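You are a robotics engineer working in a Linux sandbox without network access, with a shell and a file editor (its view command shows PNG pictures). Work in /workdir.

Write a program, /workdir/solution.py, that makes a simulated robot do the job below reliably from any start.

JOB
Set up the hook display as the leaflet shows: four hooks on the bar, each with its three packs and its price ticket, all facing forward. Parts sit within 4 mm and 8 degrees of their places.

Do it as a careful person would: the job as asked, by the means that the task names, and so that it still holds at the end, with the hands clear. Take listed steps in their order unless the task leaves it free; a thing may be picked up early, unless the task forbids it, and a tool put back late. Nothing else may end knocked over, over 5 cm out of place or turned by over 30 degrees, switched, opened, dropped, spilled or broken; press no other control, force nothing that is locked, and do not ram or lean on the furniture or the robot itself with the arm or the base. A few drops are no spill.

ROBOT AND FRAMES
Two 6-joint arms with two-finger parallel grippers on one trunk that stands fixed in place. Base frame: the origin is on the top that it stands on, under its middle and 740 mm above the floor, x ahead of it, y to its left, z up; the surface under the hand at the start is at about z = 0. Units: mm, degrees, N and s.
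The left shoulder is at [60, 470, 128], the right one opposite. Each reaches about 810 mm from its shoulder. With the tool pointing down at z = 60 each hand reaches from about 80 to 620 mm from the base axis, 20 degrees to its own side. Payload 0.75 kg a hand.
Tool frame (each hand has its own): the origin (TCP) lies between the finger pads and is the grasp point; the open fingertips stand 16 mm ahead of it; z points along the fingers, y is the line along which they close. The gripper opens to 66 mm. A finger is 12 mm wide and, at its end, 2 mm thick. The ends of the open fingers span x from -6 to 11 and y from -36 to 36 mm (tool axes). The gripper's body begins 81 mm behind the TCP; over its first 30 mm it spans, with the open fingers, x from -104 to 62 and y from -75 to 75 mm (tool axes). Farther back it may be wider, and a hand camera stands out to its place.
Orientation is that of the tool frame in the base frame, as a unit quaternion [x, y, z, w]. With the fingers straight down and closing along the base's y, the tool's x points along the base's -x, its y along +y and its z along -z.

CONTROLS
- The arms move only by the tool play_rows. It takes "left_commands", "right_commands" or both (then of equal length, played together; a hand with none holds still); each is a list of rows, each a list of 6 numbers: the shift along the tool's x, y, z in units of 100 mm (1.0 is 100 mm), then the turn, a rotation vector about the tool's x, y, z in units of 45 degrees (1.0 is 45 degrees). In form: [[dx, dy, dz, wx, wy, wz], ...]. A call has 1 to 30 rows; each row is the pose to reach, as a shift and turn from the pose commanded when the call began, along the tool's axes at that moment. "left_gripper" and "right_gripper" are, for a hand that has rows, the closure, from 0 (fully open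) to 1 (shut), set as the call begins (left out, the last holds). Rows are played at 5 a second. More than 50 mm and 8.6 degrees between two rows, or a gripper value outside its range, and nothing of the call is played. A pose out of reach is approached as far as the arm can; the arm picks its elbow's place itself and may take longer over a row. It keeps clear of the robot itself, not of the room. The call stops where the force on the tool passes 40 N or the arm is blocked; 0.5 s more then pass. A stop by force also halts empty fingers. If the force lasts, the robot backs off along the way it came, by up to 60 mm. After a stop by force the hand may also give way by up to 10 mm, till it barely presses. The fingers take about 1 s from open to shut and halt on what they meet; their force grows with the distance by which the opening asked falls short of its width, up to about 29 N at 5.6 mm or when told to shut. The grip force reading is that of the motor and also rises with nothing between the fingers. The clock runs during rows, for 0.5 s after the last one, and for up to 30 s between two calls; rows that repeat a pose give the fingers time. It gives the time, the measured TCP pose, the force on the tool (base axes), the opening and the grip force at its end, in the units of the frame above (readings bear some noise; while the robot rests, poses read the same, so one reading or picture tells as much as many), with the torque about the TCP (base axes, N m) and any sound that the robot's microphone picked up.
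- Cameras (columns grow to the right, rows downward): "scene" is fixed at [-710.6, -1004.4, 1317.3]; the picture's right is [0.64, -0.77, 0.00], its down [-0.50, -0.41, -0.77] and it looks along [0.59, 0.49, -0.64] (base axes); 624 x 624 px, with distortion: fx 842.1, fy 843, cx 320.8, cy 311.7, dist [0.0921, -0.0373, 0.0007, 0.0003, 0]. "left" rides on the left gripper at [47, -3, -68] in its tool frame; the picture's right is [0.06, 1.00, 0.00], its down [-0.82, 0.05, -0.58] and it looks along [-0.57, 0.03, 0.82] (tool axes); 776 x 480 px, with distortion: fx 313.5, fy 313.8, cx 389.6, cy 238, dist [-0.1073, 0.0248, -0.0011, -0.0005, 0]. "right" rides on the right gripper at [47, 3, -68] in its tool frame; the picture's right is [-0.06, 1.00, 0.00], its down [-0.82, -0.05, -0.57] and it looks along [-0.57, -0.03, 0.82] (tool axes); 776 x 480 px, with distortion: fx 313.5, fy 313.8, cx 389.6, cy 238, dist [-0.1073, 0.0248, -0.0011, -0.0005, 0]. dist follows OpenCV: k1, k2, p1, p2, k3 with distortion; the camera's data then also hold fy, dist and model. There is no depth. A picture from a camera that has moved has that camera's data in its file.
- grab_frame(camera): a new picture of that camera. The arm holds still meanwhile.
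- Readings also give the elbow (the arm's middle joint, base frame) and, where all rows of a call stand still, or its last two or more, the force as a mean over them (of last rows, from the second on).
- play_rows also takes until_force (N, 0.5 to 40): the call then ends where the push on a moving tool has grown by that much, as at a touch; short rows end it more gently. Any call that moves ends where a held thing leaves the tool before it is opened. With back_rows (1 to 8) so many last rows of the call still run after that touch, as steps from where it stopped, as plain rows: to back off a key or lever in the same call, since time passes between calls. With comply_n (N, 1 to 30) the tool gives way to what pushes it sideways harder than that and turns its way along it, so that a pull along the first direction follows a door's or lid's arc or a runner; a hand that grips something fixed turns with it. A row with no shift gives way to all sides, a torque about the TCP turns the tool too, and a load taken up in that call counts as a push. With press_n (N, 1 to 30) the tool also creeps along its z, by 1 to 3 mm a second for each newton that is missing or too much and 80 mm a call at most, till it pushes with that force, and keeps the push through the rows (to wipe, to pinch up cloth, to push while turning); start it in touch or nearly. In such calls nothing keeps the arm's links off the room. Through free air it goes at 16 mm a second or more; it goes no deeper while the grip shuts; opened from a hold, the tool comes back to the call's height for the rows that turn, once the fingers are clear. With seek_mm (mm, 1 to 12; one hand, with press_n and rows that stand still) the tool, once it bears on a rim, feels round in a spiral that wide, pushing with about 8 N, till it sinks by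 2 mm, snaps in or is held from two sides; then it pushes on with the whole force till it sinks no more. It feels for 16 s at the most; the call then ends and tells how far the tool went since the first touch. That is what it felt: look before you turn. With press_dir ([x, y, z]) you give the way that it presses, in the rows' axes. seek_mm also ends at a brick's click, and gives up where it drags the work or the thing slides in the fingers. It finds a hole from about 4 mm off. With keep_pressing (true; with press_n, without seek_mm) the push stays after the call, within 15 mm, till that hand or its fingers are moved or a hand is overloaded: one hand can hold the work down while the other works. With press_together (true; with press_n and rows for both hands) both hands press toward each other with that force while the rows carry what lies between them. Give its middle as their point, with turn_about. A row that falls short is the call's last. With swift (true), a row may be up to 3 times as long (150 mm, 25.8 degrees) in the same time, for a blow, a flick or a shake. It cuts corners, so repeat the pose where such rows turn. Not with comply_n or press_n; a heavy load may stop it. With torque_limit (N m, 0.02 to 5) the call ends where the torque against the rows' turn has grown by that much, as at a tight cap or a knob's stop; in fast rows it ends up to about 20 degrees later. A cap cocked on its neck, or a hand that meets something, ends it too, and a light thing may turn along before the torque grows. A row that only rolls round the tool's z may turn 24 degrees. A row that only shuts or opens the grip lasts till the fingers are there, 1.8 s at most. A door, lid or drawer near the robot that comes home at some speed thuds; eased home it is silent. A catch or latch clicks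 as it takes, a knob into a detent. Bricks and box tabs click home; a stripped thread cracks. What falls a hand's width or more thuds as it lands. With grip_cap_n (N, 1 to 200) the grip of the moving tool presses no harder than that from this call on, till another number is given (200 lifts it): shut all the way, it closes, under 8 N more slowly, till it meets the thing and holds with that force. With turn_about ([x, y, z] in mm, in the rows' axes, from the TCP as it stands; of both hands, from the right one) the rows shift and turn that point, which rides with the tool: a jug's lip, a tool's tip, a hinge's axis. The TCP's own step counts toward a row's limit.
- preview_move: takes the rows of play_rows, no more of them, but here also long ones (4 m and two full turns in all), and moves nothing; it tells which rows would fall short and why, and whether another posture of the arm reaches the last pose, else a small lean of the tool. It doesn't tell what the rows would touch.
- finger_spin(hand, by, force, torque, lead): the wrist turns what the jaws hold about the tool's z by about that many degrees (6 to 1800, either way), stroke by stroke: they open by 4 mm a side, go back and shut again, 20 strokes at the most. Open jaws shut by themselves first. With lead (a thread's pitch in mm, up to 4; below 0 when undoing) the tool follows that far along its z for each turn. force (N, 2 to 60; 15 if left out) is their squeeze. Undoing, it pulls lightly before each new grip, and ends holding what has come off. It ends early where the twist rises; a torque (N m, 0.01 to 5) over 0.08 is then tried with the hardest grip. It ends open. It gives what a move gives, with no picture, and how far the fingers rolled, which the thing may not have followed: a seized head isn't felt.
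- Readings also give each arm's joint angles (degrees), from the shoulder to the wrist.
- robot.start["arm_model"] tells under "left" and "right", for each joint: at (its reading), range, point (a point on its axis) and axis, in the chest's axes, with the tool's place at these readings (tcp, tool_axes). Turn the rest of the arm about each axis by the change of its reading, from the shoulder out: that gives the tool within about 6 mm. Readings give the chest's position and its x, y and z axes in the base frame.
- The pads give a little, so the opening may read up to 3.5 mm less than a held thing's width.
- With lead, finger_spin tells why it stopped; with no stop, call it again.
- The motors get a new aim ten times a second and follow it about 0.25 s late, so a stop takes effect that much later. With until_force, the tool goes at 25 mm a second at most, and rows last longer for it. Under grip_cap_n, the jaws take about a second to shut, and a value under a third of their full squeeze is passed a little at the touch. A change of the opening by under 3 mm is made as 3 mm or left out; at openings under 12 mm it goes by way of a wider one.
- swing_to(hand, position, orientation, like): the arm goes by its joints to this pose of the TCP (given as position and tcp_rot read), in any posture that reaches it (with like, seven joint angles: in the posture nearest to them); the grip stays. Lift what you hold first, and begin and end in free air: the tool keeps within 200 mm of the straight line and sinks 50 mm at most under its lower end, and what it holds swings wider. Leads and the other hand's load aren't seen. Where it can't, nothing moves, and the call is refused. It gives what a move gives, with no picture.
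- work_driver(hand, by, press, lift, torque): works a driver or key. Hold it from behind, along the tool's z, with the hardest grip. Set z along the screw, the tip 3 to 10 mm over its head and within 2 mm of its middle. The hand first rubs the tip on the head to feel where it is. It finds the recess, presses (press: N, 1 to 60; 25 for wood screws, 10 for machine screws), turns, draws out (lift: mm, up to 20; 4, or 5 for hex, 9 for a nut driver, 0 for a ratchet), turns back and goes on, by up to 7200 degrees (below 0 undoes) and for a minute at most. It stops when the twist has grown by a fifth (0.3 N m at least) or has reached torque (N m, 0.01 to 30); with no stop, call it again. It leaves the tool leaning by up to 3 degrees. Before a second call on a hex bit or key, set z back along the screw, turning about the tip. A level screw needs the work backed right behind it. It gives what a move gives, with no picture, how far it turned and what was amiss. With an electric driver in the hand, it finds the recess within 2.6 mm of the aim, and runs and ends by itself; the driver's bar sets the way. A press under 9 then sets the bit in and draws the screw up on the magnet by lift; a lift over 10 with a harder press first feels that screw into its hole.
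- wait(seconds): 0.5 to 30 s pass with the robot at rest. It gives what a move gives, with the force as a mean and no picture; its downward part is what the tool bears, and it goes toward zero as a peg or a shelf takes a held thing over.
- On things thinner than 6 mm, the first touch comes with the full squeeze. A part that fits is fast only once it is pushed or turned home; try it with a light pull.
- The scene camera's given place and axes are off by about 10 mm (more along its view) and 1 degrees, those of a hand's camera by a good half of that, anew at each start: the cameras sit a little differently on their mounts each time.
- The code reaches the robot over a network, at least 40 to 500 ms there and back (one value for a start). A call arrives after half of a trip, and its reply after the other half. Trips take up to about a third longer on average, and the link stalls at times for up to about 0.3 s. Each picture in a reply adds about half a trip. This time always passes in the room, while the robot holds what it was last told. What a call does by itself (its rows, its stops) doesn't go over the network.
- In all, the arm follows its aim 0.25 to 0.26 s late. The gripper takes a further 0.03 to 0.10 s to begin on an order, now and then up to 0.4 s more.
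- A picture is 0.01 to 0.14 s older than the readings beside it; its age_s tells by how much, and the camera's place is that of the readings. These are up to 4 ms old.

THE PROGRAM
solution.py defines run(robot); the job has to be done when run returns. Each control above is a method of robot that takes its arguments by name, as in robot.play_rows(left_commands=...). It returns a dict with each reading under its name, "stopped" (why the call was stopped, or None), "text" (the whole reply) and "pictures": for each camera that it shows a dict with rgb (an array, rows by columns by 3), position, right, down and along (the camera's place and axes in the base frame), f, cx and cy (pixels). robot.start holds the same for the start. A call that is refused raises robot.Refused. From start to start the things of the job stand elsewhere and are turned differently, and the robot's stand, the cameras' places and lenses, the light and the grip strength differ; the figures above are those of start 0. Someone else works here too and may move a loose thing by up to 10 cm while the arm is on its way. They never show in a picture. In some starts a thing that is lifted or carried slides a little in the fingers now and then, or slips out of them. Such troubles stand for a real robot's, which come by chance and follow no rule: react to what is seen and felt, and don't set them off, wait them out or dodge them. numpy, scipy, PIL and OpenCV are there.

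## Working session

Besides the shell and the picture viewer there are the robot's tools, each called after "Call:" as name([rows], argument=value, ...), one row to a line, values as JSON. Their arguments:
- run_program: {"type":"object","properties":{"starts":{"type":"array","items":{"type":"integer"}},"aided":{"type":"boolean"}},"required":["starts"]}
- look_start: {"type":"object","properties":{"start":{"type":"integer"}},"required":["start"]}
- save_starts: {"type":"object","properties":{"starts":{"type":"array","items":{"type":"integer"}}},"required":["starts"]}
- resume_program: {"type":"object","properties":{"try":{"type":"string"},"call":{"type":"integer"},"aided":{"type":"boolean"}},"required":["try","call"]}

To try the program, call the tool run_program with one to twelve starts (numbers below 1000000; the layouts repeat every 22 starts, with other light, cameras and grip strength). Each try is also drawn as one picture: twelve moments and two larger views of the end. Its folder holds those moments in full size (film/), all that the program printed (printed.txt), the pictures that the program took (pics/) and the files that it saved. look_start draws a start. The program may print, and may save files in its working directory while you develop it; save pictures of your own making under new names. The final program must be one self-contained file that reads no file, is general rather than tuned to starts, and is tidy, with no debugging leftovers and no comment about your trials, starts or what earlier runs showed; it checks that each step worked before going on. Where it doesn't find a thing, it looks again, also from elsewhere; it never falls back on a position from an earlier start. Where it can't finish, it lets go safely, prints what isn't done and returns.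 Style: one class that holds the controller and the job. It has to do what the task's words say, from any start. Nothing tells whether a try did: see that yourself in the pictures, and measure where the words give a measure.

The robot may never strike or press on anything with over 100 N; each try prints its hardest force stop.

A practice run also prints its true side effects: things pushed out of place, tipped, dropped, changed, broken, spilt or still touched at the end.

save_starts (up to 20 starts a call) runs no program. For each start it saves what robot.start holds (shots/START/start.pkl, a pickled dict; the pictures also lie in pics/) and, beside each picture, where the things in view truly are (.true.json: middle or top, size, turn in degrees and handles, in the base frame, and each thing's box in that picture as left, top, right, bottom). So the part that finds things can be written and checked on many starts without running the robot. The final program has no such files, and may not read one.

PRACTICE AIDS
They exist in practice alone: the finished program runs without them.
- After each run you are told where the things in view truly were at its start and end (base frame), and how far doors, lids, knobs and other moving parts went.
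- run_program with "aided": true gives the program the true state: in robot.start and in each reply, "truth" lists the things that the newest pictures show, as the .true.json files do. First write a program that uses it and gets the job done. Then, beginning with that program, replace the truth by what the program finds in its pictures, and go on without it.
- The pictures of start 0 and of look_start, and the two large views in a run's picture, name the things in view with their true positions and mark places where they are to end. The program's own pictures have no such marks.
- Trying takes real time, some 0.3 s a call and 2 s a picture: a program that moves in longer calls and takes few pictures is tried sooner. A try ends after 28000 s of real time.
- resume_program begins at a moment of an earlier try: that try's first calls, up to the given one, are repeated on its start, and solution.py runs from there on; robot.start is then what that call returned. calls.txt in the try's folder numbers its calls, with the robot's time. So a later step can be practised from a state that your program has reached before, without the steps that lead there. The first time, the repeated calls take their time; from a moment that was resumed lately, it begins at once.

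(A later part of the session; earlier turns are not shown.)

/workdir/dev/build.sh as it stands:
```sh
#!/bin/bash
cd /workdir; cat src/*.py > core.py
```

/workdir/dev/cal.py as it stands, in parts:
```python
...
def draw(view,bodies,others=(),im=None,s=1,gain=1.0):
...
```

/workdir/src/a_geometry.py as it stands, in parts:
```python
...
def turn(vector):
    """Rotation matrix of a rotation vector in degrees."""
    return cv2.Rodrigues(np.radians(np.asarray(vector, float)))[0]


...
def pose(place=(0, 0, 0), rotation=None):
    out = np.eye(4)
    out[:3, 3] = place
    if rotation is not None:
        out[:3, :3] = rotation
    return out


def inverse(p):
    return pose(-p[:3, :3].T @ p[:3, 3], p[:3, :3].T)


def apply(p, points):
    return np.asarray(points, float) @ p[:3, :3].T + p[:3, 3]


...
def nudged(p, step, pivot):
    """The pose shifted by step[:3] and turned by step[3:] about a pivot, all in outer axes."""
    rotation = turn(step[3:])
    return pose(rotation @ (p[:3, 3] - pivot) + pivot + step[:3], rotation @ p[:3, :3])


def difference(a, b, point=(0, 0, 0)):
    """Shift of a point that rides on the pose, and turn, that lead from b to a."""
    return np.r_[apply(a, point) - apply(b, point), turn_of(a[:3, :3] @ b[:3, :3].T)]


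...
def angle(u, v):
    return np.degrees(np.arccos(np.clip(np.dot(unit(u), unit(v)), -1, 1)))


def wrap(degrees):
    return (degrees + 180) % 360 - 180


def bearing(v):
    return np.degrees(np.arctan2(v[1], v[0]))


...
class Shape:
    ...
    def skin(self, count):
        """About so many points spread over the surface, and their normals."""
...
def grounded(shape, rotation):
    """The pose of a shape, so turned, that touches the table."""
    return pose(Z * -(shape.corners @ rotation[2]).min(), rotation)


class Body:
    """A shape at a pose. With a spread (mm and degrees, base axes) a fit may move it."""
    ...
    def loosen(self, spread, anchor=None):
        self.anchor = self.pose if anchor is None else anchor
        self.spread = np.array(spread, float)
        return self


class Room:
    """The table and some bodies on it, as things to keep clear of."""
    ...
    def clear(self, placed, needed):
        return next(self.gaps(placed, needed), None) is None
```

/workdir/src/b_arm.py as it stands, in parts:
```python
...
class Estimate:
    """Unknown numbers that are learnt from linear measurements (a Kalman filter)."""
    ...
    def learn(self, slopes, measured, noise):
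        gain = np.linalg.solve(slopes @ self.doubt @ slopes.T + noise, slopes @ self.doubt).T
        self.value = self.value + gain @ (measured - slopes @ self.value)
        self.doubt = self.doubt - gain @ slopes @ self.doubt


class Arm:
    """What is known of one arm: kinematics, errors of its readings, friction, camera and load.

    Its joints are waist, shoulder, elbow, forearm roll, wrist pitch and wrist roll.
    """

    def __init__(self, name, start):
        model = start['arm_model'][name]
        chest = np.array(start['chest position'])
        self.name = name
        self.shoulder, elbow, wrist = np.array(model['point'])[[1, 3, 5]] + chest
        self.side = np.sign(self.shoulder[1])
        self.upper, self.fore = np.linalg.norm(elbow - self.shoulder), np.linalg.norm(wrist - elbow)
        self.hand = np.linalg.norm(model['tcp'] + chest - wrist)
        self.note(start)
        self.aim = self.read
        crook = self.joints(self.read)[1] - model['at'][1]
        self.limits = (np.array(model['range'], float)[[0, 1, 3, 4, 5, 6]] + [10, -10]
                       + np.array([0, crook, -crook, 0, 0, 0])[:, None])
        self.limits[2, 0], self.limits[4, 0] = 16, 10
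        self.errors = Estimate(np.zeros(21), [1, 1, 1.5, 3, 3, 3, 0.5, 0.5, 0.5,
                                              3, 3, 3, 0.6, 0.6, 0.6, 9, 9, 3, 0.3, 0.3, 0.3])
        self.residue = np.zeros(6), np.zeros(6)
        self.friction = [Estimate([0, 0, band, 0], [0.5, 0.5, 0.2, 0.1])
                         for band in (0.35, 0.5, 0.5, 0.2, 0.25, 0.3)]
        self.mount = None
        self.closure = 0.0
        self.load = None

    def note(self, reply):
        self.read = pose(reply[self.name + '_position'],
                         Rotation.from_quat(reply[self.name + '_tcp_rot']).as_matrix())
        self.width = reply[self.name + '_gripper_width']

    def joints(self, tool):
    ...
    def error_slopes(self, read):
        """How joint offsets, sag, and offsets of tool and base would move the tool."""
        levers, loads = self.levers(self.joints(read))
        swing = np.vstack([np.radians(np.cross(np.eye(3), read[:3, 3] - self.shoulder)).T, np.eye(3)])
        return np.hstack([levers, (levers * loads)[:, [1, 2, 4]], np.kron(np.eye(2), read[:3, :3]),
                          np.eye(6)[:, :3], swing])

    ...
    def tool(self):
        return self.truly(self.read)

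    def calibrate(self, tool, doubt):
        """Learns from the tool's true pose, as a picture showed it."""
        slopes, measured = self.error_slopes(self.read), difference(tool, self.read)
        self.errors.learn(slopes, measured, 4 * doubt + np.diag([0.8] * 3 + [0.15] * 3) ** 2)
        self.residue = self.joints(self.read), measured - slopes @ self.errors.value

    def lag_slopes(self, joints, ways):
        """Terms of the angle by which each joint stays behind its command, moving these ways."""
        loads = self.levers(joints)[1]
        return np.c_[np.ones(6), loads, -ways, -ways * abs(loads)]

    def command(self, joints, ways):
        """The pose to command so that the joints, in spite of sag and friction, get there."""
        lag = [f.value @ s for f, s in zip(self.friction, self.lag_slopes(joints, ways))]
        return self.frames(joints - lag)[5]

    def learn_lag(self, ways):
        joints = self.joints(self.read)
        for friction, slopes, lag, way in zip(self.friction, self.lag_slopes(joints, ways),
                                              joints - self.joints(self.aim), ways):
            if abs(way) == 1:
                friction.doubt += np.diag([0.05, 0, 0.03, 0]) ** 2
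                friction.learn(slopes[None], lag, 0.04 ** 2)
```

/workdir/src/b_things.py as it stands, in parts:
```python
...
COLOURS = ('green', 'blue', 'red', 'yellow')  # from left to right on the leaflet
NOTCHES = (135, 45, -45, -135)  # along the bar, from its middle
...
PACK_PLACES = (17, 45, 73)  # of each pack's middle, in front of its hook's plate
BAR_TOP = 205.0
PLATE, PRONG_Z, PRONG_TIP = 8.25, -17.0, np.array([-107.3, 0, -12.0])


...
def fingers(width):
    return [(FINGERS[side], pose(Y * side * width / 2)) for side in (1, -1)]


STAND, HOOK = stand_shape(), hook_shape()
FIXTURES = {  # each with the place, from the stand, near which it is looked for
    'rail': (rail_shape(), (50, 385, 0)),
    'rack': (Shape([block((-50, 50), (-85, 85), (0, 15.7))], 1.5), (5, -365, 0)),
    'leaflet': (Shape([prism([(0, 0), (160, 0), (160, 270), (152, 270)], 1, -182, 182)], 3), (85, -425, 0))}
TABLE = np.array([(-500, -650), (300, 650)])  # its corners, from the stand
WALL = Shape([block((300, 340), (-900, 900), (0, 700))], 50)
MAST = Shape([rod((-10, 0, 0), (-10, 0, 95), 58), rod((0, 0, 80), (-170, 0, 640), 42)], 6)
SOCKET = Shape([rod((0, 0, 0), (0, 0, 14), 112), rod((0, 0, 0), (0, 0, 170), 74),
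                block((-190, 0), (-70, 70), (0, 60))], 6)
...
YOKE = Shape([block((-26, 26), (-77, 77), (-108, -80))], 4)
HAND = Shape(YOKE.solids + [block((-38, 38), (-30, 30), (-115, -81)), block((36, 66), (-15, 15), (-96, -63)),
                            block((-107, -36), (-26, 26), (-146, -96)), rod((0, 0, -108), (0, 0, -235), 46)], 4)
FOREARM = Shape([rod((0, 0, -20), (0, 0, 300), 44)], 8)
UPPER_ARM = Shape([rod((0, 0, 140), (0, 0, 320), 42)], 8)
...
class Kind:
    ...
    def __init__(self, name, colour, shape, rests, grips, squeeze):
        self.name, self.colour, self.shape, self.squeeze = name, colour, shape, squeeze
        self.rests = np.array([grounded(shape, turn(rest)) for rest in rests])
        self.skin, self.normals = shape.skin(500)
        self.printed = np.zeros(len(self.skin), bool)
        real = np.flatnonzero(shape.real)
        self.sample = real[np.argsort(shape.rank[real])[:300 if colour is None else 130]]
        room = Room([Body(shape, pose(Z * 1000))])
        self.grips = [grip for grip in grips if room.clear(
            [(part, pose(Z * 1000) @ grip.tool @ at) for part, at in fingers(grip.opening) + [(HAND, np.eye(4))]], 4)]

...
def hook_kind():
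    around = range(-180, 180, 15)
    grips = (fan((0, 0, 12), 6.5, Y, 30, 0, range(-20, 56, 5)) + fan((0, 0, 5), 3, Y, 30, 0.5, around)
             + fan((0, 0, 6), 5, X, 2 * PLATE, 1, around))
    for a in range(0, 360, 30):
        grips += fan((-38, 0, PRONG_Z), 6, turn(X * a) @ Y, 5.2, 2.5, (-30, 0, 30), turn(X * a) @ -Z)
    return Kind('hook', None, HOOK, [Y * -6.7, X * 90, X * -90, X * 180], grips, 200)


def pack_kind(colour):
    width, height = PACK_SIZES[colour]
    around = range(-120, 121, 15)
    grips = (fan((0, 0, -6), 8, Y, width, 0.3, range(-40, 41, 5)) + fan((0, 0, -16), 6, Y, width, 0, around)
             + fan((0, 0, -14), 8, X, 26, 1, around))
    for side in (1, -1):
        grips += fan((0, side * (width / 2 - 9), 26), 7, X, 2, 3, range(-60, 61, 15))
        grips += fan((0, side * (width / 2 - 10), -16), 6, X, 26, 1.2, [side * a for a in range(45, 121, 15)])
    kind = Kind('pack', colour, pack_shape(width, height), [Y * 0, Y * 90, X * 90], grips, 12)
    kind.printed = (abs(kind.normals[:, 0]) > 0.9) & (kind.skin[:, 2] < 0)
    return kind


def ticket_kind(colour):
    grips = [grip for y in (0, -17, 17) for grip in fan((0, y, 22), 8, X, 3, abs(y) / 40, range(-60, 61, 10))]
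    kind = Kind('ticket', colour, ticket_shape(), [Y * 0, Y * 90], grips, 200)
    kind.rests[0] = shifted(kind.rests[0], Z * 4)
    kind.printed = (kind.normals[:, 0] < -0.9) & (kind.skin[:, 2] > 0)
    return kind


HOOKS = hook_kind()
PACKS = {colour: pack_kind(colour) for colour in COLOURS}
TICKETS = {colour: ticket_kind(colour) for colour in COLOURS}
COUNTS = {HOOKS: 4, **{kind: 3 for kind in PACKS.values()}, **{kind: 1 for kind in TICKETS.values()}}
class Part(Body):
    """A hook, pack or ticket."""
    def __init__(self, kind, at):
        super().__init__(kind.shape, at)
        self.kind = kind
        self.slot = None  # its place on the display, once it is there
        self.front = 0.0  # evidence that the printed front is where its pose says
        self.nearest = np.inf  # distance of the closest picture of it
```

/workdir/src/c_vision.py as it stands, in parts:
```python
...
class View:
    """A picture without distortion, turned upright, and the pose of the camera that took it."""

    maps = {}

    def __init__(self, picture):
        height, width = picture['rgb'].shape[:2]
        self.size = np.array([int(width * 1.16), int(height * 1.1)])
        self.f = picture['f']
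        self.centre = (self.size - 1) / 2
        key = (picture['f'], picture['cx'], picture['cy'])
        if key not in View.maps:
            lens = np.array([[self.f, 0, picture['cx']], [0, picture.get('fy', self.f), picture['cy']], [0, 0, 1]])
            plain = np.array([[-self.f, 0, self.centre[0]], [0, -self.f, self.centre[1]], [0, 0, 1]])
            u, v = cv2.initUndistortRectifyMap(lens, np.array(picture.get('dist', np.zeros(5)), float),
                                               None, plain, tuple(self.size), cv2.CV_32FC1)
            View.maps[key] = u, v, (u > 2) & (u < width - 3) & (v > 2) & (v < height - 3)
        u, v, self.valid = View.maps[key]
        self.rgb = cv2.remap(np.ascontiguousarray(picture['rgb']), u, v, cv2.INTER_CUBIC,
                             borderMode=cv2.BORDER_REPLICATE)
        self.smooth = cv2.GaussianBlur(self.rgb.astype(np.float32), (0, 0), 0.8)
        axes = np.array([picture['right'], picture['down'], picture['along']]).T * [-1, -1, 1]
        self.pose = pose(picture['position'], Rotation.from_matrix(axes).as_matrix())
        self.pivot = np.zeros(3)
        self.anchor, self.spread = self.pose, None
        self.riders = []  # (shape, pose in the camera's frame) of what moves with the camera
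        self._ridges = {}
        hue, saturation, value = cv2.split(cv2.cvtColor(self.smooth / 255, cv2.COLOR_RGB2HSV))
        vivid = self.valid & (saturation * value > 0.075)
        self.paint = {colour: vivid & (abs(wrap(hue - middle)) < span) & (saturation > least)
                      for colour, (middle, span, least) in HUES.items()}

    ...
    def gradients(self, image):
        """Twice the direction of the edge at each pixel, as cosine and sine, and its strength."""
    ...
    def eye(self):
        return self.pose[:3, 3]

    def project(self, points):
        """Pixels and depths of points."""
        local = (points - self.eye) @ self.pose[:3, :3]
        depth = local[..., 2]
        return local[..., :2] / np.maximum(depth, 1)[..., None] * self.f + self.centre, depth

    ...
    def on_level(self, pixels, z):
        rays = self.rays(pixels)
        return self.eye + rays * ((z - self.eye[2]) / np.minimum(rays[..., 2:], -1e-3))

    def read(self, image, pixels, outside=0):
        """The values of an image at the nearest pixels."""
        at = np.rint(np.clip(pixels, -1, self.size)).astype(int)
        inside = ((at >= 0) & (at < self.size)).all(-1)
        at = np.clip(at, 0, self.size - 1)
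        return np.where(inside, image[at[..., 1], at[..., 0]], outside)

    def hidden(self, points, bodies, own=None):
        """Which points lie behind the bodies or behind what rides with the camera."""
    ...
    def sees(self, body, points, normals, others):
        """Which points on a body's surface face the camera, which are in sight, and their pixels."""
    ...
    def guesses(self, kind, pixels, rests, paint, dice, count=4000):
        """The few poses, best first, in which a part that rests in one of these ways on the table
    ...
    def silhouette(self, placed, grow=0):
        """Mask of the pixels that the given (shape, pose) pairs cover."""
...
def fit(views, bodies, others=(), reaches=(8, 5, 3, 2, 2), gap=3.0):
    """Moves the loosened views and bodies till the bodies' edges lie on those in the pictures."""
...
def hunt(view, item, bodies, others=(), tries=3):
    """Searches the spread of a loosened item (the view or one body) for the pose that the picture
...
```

```bash
cd /workdir && python - <<'EOF'
p='/workdir/src/b_things.py';s=open(p).read()
s=s.replace("np.array([grounded(shape, turn(rest)) for rest in rests])","np.array([grounded(shape, turn(Y * pitch) @ turn(X * roll)) for roll, pitch in rests])")
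s=s.replace("[Y * -6.7, X * 90, X * -90, X * 180]","[(0, -6.7), (90, 0), (-90, 0), (180, -14)]").replace("[Y * 0, Y * 90, X * 90]","[(0, 0), (0, 90), (90, 0)]").replace("[Y * 0, Y * 90]","[(0, 0), (0, 90)]")
s+='''

class Slot:
    """A place on the display. Those of packs and tickets belong to that of a hook."""

    def __init__(self, kind, place, name, hook=None):
        self.kind, self.name, self.hook = kind, name, hook
        self.place = np.array(place, float)  # for a hook on the table, else on the hook
        self.part = None

    @property
    def nominal(self):
        return pose(self.place + (self.hook.place if self.hook else 0))

    def way(self):
        """The poses that a part passes on its way in."""
        if self.hook is None:
            return [pose(self.place + step) for step in ((-24, 0, 25), (-0.5, 0, 22), (0, 0, 0))]
        hook = self.hook.part.pose if self.hook.part else self.hook.nominal
        if self.kind.name == 'ticket':
            return [hook @ pose(self.place + Z * rise) for rise in (28, 15, 0)]
        tip, bend, end = apply(hook, [PRONG_TIP, (-94, 0, PRONG_Z), (self.place[0], 0, PRONG_Z)])
        return [pose(point - Z * below) for point, below in
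                ((tip - 20 * X, 13), (tip, 13), (bend, 14), (end, 15), (end, HANG - 0.5))]

    def error(self):
        """Distance and angle of its part from where it belongs."""
        off = difference(self.part.pose, self.nominal, self.kind.shape.middle)
        return np.linalg.norm(off[:3]), np.linalg.norm(off[3:])


def display_slots(origin):
    """All places in the leaflet's steps: hooks, three rounds of packs, tickets."""
    hooks = [Slot(HOOKS, origin + (0, y, BAR_TOP), f'hook {k + 1}') for k, y in enumerate(NOTCHES)]
    steps = [[Slot(PACKS[colour], (-PLATE - ahead, 0, PRONG_Z - HANG), f'{colour} pack {k + 1}', hook)
              for colour, hook in zip(COLOURS, hooks)] for k, ahead in enumerate(PACK_PLACES)]
    tickets = [Slot(TICKETS[colour], (0, 0, 16), f'{colour} ticket', hook) for colour, hook in zip(COLOURS, hooks)]
    return [hooks] + steps + [tickets]
'''
s=s.replace("BAR_TOP = 205.0\n","BAR_TOP = 205.0\nHANG = 21.3  # from the middle of the prong down to the carton that hangs on it\n")
open(p,'w').write(s)

p='/workdir/src/b_arm.py';s=open(p).read()
a=s.index("        self.note(start)");b=s.index("    def note(")
s=s[:a]+'''        self.note(start)
        crook = self.joints(self.read)[1] - model['at'][1]
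        self.limits = (np.array(model['range'], float)[[0, 1, 3, 4, 5, 6]] + [11, -11]
                       + np.array([0, crook, -crook, 0, 0, 0])[:, None])
        self.limits[2, 0], self.limits[4, 0] = 18, 12
        self.errors = Estimate(np.zeros(21), [1, 1, 1.5, 3, 3, 3, 0.5, 0.5, 0.5,
                                              3, 3, 3, 0.6, 0.6, 0.6, 7, 7, 3, 0.3, 0.3, 0.3])
        self.residue = np.zeros(6), np.zeros(6)
        self.lag = Estimate(np.r_[np.zeros(6), 0, 1, 0.5, 0.5, 0.2, 0, 0.28, 0.18, 0.4, 0.1, 0.1, 0.27,
                                  0, 0.44, 0, 0.1, 0, 0, np.zeros(6)],
                            np.repeat([0.15, 0.2, 0.08, 0.05, 0], 6))
        self.lose_aim()
        self.stated_mount = inverse(self.read) @ camera_pose(start['pictures'][name])
        self.mount = self.stated_mount
        self.view = None  # its latest picture
        self.load, self.hold = None, None  # the part it holds, and the tool's pose in that part's frame

'''+s[b:]
a=s.index("    def lag_slopes(")
s=s[:a]+'''    def lag_slopes(self, joints, ways):
        """Terms of the angle between each joint and its command after a move these ways: offset,
        sag, friction, friction under load, and the error of the commanded pose as tracked here."""
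        levers, loads = self.levers(joints)
        away = self.frames(joints)[5, :3, 3] - self.aim_pivot
        swing = np.vstack([np.radians(np.cross(np.eye(3), away)).T, np.eye(3)])
        return np.hstack([np.diag(term) for term in (np.ones(6), loads, -ways, -ways * abs(loads))]
                         + [np.linalg.lstsq(levers, np.c_[np.eye(6)[:, :3], swing], rcond=0.02)[0]])

    def command(self, joints, ways):
        """The pose to command so that the joints, in spite of sag and friction, get there."""
        return self.frames(joints - self.lag_slopes(joints, ways) @ self.lag.value)[5]

    def learn_lag(self, ways):
        joints, moved = self.joints(self.read), ways != 0
        slopes, lag = self.lag_slopes(joints, ways), joints - self.joints(self.aim)
        surprise = lag - slopes @ self.lag.value
        self.lag.doubt[:6, :6] += np.eye(6) * 0.02 ** 2
        self.lag.learn(slopes, lag, np.diag(np.where(moved, 0.18, 0.8) ** 2 * (1 + (surprise / 0.6) ** 2)))
        self.aim = nudged(self.aim, self.lag.value[-6:], self.aim_pivot)
        self.lag.value[-6:] = 0

    def lose_aim(self):
        """Guesses the commanded pose anew, as at the start or after a call was cut short."""
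        self.aim_pivot = self.read[:3, 3]
        self.lag.doubt[-6:], self.lag.doubt[:, -6:] = 0, 0
        self.lag.doubt[-6:, -6:] = np.diag([4, 4, 5, 0.7, 0.7, 0.5]) ** 2
        self.aim = self.command(self.joints(self.read), np.zeros(6))

    def links(self, joints, width):
        """The arm's shapes with their poses."""
        frames = self.frames(joints)
        return ([(shape, frames[5] @ at) for shape, at in fingers(width)]
                + [(HAND, frames[5]), (FOREARM, frames[2]), (UPPER_ARM, frames[1])])

    def bodies(self):
        return [Body(*link) for link in self.links(self.joints(self.tool), self.width)]
'''
s=s.replace("        self.width = reply[self.name + '_gripper_width']\n","        self.width = reply[self.name + '_gripper_width']\n")
s=s.replace('''class Arm:''','''def camera_pose(picture):
    """The pose of a hand's camera, turned so that its picture is upright."""
    axes = np.array([picture['right'], picture['down'], picture['along']]).T * [-1, -1, 1]
    return pose(picture['position'], Rotation.from_matrix(axes).as_matrix())


class Arm:''')
open(p,'w').write(s)
p='/workdir/src/c_vision.py';s=open(p).read()
s=s.replace('''        axes = np.array([picture['right'], picture['down'], picture['along']]).T * [-1, -1, 1]
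        self.pose = pose(picture['position'], Rotation.from_matrix(axes).as_matrix())
''','''        self.pose = camera_pose(picture)
''')
open(p,'w').write(s)
EOF
cat > src/d_bench.py <<'EOF'


# ---------------------------------------------------------------------------------------- bench

class Bench:
    """What the pictures have shown of the table and all that stands on it."""

    def __init__(self, origin, arms, dice):
        self.origin, self.arms, self.dice = origin, arms, dice
        self.stand = Body(STAND, pose(origin))
        self.fixtures = {name: Body(shape, pose(origin + offset)) for name, (shape, offset) in FIXTURES.items()}
        self.fixed = [self.stand, *self.fixtures.values(), Body(WALL, pose(origin)), Body(MAST, np.eye(4))]
        self.fixed += [Body(SOCKET, pose(arm.shoulder * [1, 1, 0])) for arm in arms]
        self.parts = []
        self.corners = TABLE + origin[:2]
        cells = np.mgrid[tuple(slice(low + 20, high, 25) for low, high in self.corners.T)].reshape(2, -1).T
        cells = np.c_[cells, np.full(len(cells), 12)]
        for body in self.fixed:
            cells = cells[body.shape.distance(apply(inverse(body.pose), cells)) > 8]
        self.cells, self.unseen = cells, np.ones(len(cells))

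    def missing(self):
        return [kind for kind, count in COUNTS.items() if sum(p.kind is kind for p in self.parts) < count]

    def loose(self, kind=None):
        return [p for p in self.parts if p.slot is None and kind in (None, p.kind)]

    def things(self, *without):
        """All bodies but the arms, what they hold, and those named."""
        without += tuple(arm.load for arm in self.arms)
        return [body for body in self.fixed + self.parts if body not in without]

    def on_table(self, points):
        return ((points[..., :2] > self.corners[0] + 5) & (points[..., :2] < self.corners[1] - 5)).all(-1)

    def forget(self, part):
        self.parts.remove(part)
        if part.slot:
            part.slot.part = None
        self.unseen *= 0.2
        self.unseen += np.exp(-(np.linalg.norm((self.cells - part.middle)[:, :2], axis=1) / 170) ** 2)

    def study(self, view, arm):
        """Learns from a picture where the camera and the things are."""
        bodies = self.things()
        for other in self.arms:
            bodies += other.bodies()[3 * (other is arm):]
            if other.load and other is not arm:
                bodies.append(other.load)
        self.locate(view, arm, bodies)
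        for part in sorted(self.parts, key=lambda p: np.linalg.norm(p.middle - view.eye)):
            if part in bodies and not any(part is other.load for other in self.arms):
                if not self.review(view, part, bodies):
                    self.forget(part)
                    bodies.remove(part)
        if self.missing():
            puzzling = self.discover(view, bodies)
            self.unseen *= 1 - self.coverage(view, self.cells, bodies) * np.where(
                view.read(puzzling, view.project(self.cells)[0]), 0.5, 0.97)

    def locate(self, view, arm, bodies):
        """Finds the camera's true pose from the stand, if enough of that is in sight."""
        if view.support(self.stand, bodies)[1] < 70:
            return
        slopes = arm.error_slopes(arm.read)
        spread = np.hypot(1.5 * np.sqrt(np.diag(slopes @ arm.errors.doubt @ slopes.T)), [1.5] * 3 + [0.3] * 3)
        view.pivot = inverse(arm.mount)[:3, 3]
        view.loosen(spread)
        support = hunt(view, view, [self.stand], bodies, tries=2)
        stray = np.linalg.norm(difference(view.pose, view.anchor, view.pivot) / spread)
        view.located = support > 0.55 and stray < 5
        if view.located:
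            arm.calibrate(view.pose @ inverse(arm.mount), view.doubt)
        else:
            view.pose = view.anchor
        view.spread = None

    @staticmethod
    def coverage(view, points, bodies):
        """How well a view shows each point: 1 near and in plain sight, 0 hidden."""
        pixels, depth = view.project(points)
        seen = (depth > 40) & (abs(pixels - view.centre) < view.centre * [0.85, 0.88]).all(1)
        worth = np.clip((700 - np.linalg.norm(points - view.eye, axis=1)) / 180, 0, 1) * seen
        seen = worth > 0
        worth[seen] *= ~view.hidden(points[seen], bodies)
        return worth

    @staticmethod
    def judge(view, part, bodies):
        """The share of a part that is in sight, and how well (0 to 1) the picture bears it out."""
        kind = part.kind
        facing, seen, pixels = view.sees(part, kind.skin, kind.normals, bodies)
        if seen.sum() < 15:
            return 0.0, 0.0
        support, count = view.support(part, bodies)
        if kind.colour:
            plain = seen & ~kind.printed
            painted = (view.read(view.paint[kind.colour], pixels[plain]).sum() + 1) / (plain.sum() + 2)
            support = min(support + 0.1, painted + 0.05, (support + painted) / 2)
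        return seen.sum() / facing.sum() * min(count / 25, 1), support

    def review(self, view, part, bodies):
        """Follows a known part in a new picture. False if it is not there any more."""
        distance = np.linalg.norm(part.middle - view.eye)
        if distance > 600 or view.project(part.middle)[1] < 0:
            return True
        share, _ = self.judge(view, part, bodies)
        if share < 0.3:
            return True
        before = part.pose
        lying = part.slot is None and self.rest_of(part) is not None
        part.loosen([3, 3, 1.5, 1.5, 1.5, 3] if lying else [2.5] * 3 + [3] * 3)
        fit([view], [part], bodies, (min(3 + 900 / distance, 9), 4, 2, 2))
        share, match = self.judge(view, part, bodies)
        if match < 0.65 and share > 0.45 and distance < 450:
            part.pose = before
            hunt(view, part.loosen([6, 6, 2, 2, 2, 8] if lying else [4] * 3 + [5] * 3), [part], bodies)
            share, match = self.judge(view, part, bodies)
        part.spread = None
        if match > 0.55:
            self.read_print(view, part, bodies, distance)
            part.seen = view.number
        if match > 0.55 and distance / share < 1.3 * part.nearest + 60:
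            part.nearest = distance / share
        else:
            part.pose = before if (part.pose[:3, 0] @ before[:3, 0] > 0) else before @ HALF_TURN
        return match > 0.4 or share < 0.7 or distance > 450

    @staticmethod
    def rest_of(part):
        """The index of the way in which a part rests on the table, or None."""
        for k, rest in enumerate(part.kind.rests):
            for twin in (part.pose, part.pose @ HALF_TURN)[:2 if part.kind.colour else 1]:
                if angle(rest[2, :3], twin[2, :3]) < 10 and abs(rest[2, 3] - twin[2, 3]) < 8:
                    return k
        return None

    @staticmethod
    def read_print(view, part, bodies, distance):
        """Tells a pack's coloured front from its white back, and turns its pose round if need be."""
        kind = part.kind
        if kind.name != 'pack':
            return
        inner = kind.printed & (abs(kind.skin[:, 1]) < kind.shape.high[1] - 5) & (kind.skin[:, 2] < -6)
        _, seen, pixels = view.sees(part, kind.skin[inner], kind.normals[inner], bodies)
        if seen.sum() > 15:
            painted = view.read(view.paint[kind.colour], pixels[seen]).mean()
            area = cv2.contourArea(cv2.convexHull(pixels[seen].astype(np.float32)))
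            part.front -= kind.normals[inner][seen][0, 0] * np.clip((painted - 0.3) * 4, -1, 1) * min(area / 700, 2)
        if part.front < 0:
            part.pose, part.front = part.pose @ HALF_TURN, -part.front

    def discover(self, view, bodies):
        """Looks for the missing parts. Returns a mask of what stays unexplained."""
        grid = np.stack(np.meshgrid(*map(np.arange, view.size)), -1)[::4, ::4]
        riders = view.silhouette([(shape, view.pose @ at) for shape, at in view.riders], 5)
        puzzling = np.zeros(view.valid.shape, bool)

        def over_table(*levels):
            near = [self.on_table(p) & (np.linalg.norm(p - view.eye, axis=-1) < 680)
                    for p in (view.on_level(grid, z) for z in levels)]
            return cv2.resize(np.all(near, 0).astype(np.uint8), tuple(view.size)) > 0

        def covered(which, grow):
            return view.silhouette([(b.shape, b.pose) for b in which], grow)

        for colour in COLOURS:
            kinds = [kind for kind in self.missing() if kind.colour == colour]
            if kinds:
                twins = [b for b in bodies if isinstance(b, Part) and b.kind.colour == colour]
                mask = (view.paint[colour] & over_table(40) & ~riders & ~covered(twins, 5)
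                        & ~covered([self.fixtures['leaflet']], 3))
                puzzling |= self.explain(view, mask, kinds, bodies)
        if HOOKS in self.missing():
            paint = cv2.dilate(np.any(list(view.paint.values()), 0).astype(np.uint8), np.ones((9, 9))) > 0
            mask = ((view.gradients(view.smooth)[2] > 0.45) & view.valid & over_table(0) & ~riders & ~paint
                    & ~covered(bodies, 6))
            puzzling |= self.explain(view, mask, [HOOKS], bodies)
        return cv2.dilate(puzzling.astype(np.uint8), np.ones((15, 15))) > 0

    def explain(self, view, mask, kinds, bodies):
        """Adds the parts that account for the blobs of a mask. Returns the blobs that are left."""
        count, labels = cv2.connectedComponents(cv2.dilate(mask.astype(np.uint8), np.ones((7, 7))))
        sizes = np.bincount(labels[mask], minlength=count)
        left = np.zeros_like(mask)
        for label in np.argsort(-sizes)[:6]:
            for _ in range(3):
                blob = mask & (labels == label)
                pixels = np.argwhere(blob)[:, ::-1]
                if len(pixels) < 50:
                    break
                scale = (view.on_level(pixels.mean(0), 30) - view.eye) @ view.pose[:3, 2] / view.f
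                if len(pixels) * scale ** 2 < 170 if kinds[0].colour else np.ptp(pixels, axis=0).max() * scale < 25:
                    break
                part = self.identify(view, mask, pixels, [k for k in kinds if k in self.missing()], bodies)
                if part is None:
                    left |= blob
                    break
                self.parts.append(part)
                bodies.append(part)
                mask = mask & ~view.silhouette([(part.shape, part.pose)], 5)
        return left

    def identify(self, view, mask, pixels, kinds, bodies):
        """The part that best accounts for some pixels of a mask, or None."""
        paint = cv2.GaussianBlur(mask.astype(np.float32), (0, 0), 2)
        rack = self.fixtures['rack']
        tumbled = Rotation.random(400, rng=self.dice).as_matrix()
        for stage in range(3):
            found = []
            for kind in kinds:
                rests = kind.rests[:1] if stage == 0 else kind.rests[1:]
                if stage == 2:
                    rests = np.array([grounded(kind.shape, rotation) for rotation in tumbled])
                    if kind is not HOOKS:
                        continue
                for at in view.guesses(kind, pixels, rests, paint if kind.colour else None, self.dice,
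                                       (2500, 5000, 12000)[stage])[:3 + stage]:
                    part = Part(kind, at).loosen([6, 6, 2, 2, 2, 10] if stage < 2 else [10] * 6)
                    fit([view], [part], bodies, (5, 3, 2, 2))
                    part.spread = None
                    share, match = self.judge(view, part, bodies)
                    outline = view.silhouette([(part.shape, part.pose)], 3)
                    accounted = (mask & outline).sum() / min(len(pixels), outline.sum() * (0.4 if kind.colour else 0.3) + 1)
                    if (share > 0.5 and match > 0.62 and accounted > 0.5 and self.on_table(part.middle)
                            and Room([b for b in self.things() if b is not rack]).clear([(part.shape, part.pose)], -7)):
                        found.append((match + 0.3 * (mask & outline).sum() / len(pixels), part, share))
            if found:
                _, part, share = max(found, key=lambda entry: entry[0])
                distance = np.linalg.norm(part.middle - view.eye)
                part.nearest, part.seen = distance / share, view.number
                self.read_print(view, part, bodies, distance)
                return part
        return None
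EOF
python - <<'EOF'
p='/workdir/src/b_things.py';s=open(p).read()
s=s.replace("        self.nearest = np.inf  # distance of the closest picture of it\n","        self.nearest = np.inf  # distance of the picture that its pose comes from\n        self.seen = -1  # number of the last picture that showed it\n")
s=s.replace("BAR_TOP = 205.0\n","HALF_TURN = pose(rotation=turn(Z * 180))\nBAR_TOP = 205.0\n")
open(p,'w').write(s)
p='/workdir/src/c_vision.py';s=open(p).read()
s=s.replace("    maps = {}\n","    maps = {}\n    numbers = itertools.count()\n").replace("        self._ridges = {}\n","        self.number, self.located = next(View.numbers), False\n        self._ridges = {}\n")
open(p,'w').write(s)
EOF
cat > dev/off1.py <<'EOF'
from cal import *
import time
np.set_printoptions(suppress=True,linewidth=200,precision=2)
s=int(sys.argv[1])
st=pickle.load(open(f'runs/008_start{s}/start.pkl','rb')); L=pickle.load(open(f'runs/008_start{s}/log.pkl','rb'))
g=[t for t in st['truth'] if t['name']=='green price ticket'][0]['centre']
S=np.array([g[0]+23,g[1]+413,0.])
arms=[Arm(n,st) for n in('left','right')];B=Bench(S,arms,np.random.default_rng(0))
ims=[]
for arm in arms:
    E=[e for e in L if e['hand']==arm.name]
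    v=View(E[0]['pic']);v.pose=arm.stated_mount;v.loosen([6,6,6,.4,.4,.4]);hunt(v,v,[Body(*f) for f in fingers(66)]);arm.mount=v.pose
    for e in E[1:9]:
        t=time.time()
        for a in arms: a.note(e['state'])
        v=View(e['pic']);arm.read=v.pose@inverse(arm.stated_mount);v.pose=arm.tool@arm.mount
        v.riders=[(sh,inverse(arm.mount)@at) for sh,at in fingers(66)+[(YOKE,np.eye(4))]]
        n=len(B.parts);B.study(v,arm)
        print(arm.name,v.located,difference(v.pose,v.anchor,v.pivot),len(B.parts),round(time.time()-t,1),B.unseen.mean().round(2))
        ims.append(draw(v,B.things()[:4]+B.parts,gain=1.3))
for p in B.parts:
    T=min(st['truth'],key=lambda t:np.linalg.norm(t['centre']-p.middle))
    print(p.kind,p.middle,round(bearing(p.pose[:3,0])),B.rest_of(p),round(p.front,1),round(p.nearest),'|',T['name'],p.middle-T['centre'],round(wrap(bearing(p.pose[:3,0])-90-T['yaw'])))
cv2.imwrite('tmp/a.png',grid([ims[i] for i in (0,1,2,8,9,10)],2))
EOF
dev/build.sh; export OPENBLAS_NUM_THREADS=1; python dev/off1.py 4
```

```text
left True [ 0.07  0.84 -0.02  0.31 -0.21 -5.82] 6 5.4 0.8
left True [ 0.4  -0.51 -0.41 -0.1   0.1  -0.04] 12 3.3 0.69
left True [0.63 1.24 0.69 0.09 0.05 0.11] 12 5.3 0.18
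left True [ 0.14 -0.86  0.5   0.01  0.01  0.02] 12 3.9 0.08
left True [ 0.53  1.55  0.31 -0.08 -0.   -0.02] 13 4.0 0.07
left True [ 0.16 -0.55 -0.22  0.06  0.13 -0.04] 13 0.6 0.07
left True [-0.05  0.08 -0.26 -0.07 -0.06 -0.03] 16 1.2 0.05
left True [ 0.07  0.29  0.03  0.03 -0.02 -0.02] 16 0.3 0.05
right True [ 3.62 -6.56 -1.44 -2.6   0.35  1.56] 17 0.4 0.04
right True [1.25 0.15 0.02 0.03 0.28 0.1 ] 17 0.6 0.05
right True [-0.14 -0.63  0.01  0.08 -0.03  0.05] 17 0.2 0.04
right True [ 0.21 -0.03  0.7   0.12 -0.06  0.02] 17 0.6 0.05
right True [-0.12  0.57 -0.08 -0.07  0.03  0.01] 18 0.8 0.04
right True [ 0.73  0.17 -0.11 -0.06 -0.    0.1 ] 18 0.6 0.03
right True [-0.57  0.79 -0.15 -0.13 -0.13  0.07] 18 0.3 0.03
right True [ 0.35 -1.38  0.62  0.24 -0.1  -0.32] 19 1.0 0.04
green pack [262.22 303.4   50.55] -165 0 6.0 339 | scourer pack [-0.78  0.4  -1.45] 0
red pack [182.3  254.75  65.26] 179 0 5.8 566 | lint sheet pack [-1.7   2.75 -1.74] 5
hook [443.88 344.06  15.1 ] 169 0 0.0 323 | display hook [-1.12  1.06 -7.9 ] 0
hook [525.98 239.71   9.88] -106 2 0.0 369 | display hook [ 3.98 -1.29 -5.12] 86
green pack [214.69 -70.93  50.6 ] 63 0 10.4 334 | scourer pack [-0.31  1.07 -1.4 ] 0
blue pack [203.22 380.92  60.44] 60 0 2.0 327 | rim block pack [-0.78 -0.08 -1.56] 0
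blue pack [ 314.98 -110.51   62.09] -22 0 2.0 327 | rim block pack [-0.02 -0.51  0.09] -1
red pack [ 79.   254.93  66.04] -149 0 3.1 545 | lint sheet pack [-1.    1.93 -0.96] 0
yellow pack [214.75  35.95  55.69] -75 0 10.7 395 | scourer pack [ -0.25 107.95   3.69] -138
hook [598.51 -94.81  17.7 ] -113 0 0.0 596 | display hook [ 2.51 -6.81 -5.3 ] -1
yellow pack [432.69   7.58  54.97] 105 0 11.2 394 | rim block pack [117.69 117.58  -7.03] 126
hook [519.37 247.39  26.69] -103 2 0.0 422 | display hook [-2.63  6.39 11.69] 89
green pack [ 317.25 -372.36   50.57] -25 0 6.8 427 | scourer pack [ 0.25 -0.36 -1.43] -1
yellow pack [  81.16 -125.39   54.77] -175 0 4.2 558 | scourer pack [-133.84  -53.39    2.77] 122
red pack [ 312.49 -192.13   65.3 ] -148 0 6.4 410 | lint sheet pack [ 0.49  0.87 -1.7 ] 0
blue ticket [ 362.94 -382.35   26.13] 179 0 0.0 438 | blue price ticket [ 0.94 -0.35 -0.87] 179
red ticket [ 427.83 -474.43   25.97] -156 0 0.0 640 | red price ticket [ 9.83  3.57 -1.03] -156
green ticket [ 361.8  -480.65   23.89] 180 0 0.0 533 | green price ticket [-0.2  -2.65 -3.11] 180
yellow ticket [ 418.68 -384.08   24.03] -180 0 0.0 446 | blue price ticket [56.68 -2.08 -2.97] -180
```

```bash
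cd /workdir && ls -la . src dev runs | head -100 && wc -l src/*.py
```

```text
.:
total 120
drwxr-xr-x 11 agent agent  4096 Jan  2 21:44 .
drwxr-xr-x 22 root  root   4096 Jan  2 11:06 ..
drwxr-xr-x  2 agent agent  4096 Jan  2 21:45 __pycache__
-rw-r--r--  1 agent agent 62387 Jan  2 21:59 core.py
-rw-r--r--  1 agent agent   243 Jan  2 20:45 crop.py
drwxr-xr-x  3 agent agent  4096 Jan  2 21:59 dev
drwxr-xr-x  2 agent agent  4096 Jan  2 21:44 old
drwxr-xr-x  2 agent agent  4096 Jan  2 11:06 pics
drwxr-xr-x 14 agent agent  4096 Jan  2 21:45 runs
drwxr-xr-x 26 agent agent  4096 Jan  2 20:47 shots
-rw-r--r--  1 agent agent  3560 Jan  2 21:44 solution.py
drwxr-xr-x  2 agent agent  4096 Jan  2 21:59 src
drwxr-xr-x  3 agent agent  4096 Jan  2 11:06 start0
drwxr-xr-x  2 agent agent  4096 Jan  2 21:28 tmp

dev:
total 88
drwxr-xr-x  3 agent agent 4096 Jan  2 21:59 .
drwxr-xr-x 11 agent agent 4096 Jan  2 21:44 ..
drwxr-xr-x  2 agent agent 4096 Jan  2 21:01 __pycache__
-rw-r--r--  1 agent agent 2033 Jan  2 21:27 an1.py
-rw-r--r--  1 agent agent 2311 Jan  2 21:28 an2.py
-rw-r--r--  1 agent agent  536 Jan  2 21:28 an3.py
-rw-r--r--  1 agent agent 1069 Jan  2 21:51 an4.py
-rw-r--r--  1 agent agent 1648 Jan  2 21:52 an5.py
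-rwxr-xr-x  1 agent agent   48 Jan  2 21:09 build.sh
-rw-r--r--  1 agent agent 3548 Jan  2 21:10 cal.py
-rw-r--r--  1 agent agent 1125 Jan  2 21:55 col.py
-rw-r--r--  1 agent agent 2346 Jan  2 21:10 fing.py
-rw-r--r--  1 agent agent  804 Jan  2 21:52 hand.py
-rw-r--r--  1 agent agent 1082 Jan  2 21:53 hand2.py
-rw-r--r--  1 agent agent 2212 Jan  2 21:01 lib.py
-rw-r--r--  1 agent agent  487 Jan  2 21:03 mont.py
-rw-r--r--  1 agent agent 1457 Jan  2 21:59 off1.py
-rw-r--r--  1 agent agent 1551 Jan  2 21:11 rect.py
-rw-r--r--  1 agent agent 3077 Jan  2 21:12 shapes.py
-rw-r--r--  1 agent agent 1881 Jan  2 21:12 st.py
-rw-r--r--  1 agent agent 1170 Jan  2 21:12 st2.py
-rw-r--r--  1 agent agent 2200 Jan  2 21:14 st3.py

runs:
total 56
drwxr-xr-x 14 agent agent 4096 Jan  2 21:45 .
drwxr-xr-x 11 agent agent 4096 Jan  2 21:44 ..
drwxr-xr-x  3 agent agent 4096 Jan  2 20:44 002_start1
drwxr-xr-x  4 agent agent 4096 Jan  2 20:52 004_start0
drwxr-xr-x  4 agent agent 4096 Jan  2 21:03 005_start0
drwxr-xr-x  4 agent agent 4096 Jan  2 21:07 006_start0
drwxr-xr-x  4 agent agent 4096 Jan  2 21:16 007_start0
drwxr-xr-x  4 agent agent 4096 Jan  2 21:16 007_start10
drwxr-xr-x  4 agent agent 4096 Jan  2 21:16 007_start4
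drwxr-xr-x  4 agent agent 4096 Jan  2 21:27 008_start0
drwxr-xr-x  4 agent agent 4096 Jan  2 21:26 008_start10
drwxr-xr-x  4 agent agent 4096 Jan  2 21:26 008_start4
drwxr-xr-x  4 agent agent 4096 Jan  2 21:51 009_start0
drwxr-xr-x  4 agent agent 4096 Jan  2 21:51 009_start10

src:
total 80
drwxr-xr-x  2 agent agent  4096 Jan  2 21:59 .
drwxr-xr-x 11 agent agent  4096 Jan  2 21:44 ..
-rw-r--r--  1 agent agent 10174 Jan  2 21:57 a_geometry.py
-rw-r--r--  1 agent agent  8563 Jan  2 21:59 b_arm.py
-rw-r--r--  1 agent agent 10631 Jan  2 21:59 b_things.py
-rw-r--r--  1 agent agent 20766 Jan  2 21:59 c_vision.py
-rw-r--r--  1 agent agent 12253 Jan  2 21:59 d_bench.py
  253 src/a_geometry.py
  161 src/b_arm.py
  214 src/b_things.py
  372 src/c_vision.py
  234 src/d_bench.py
 1234 total
```

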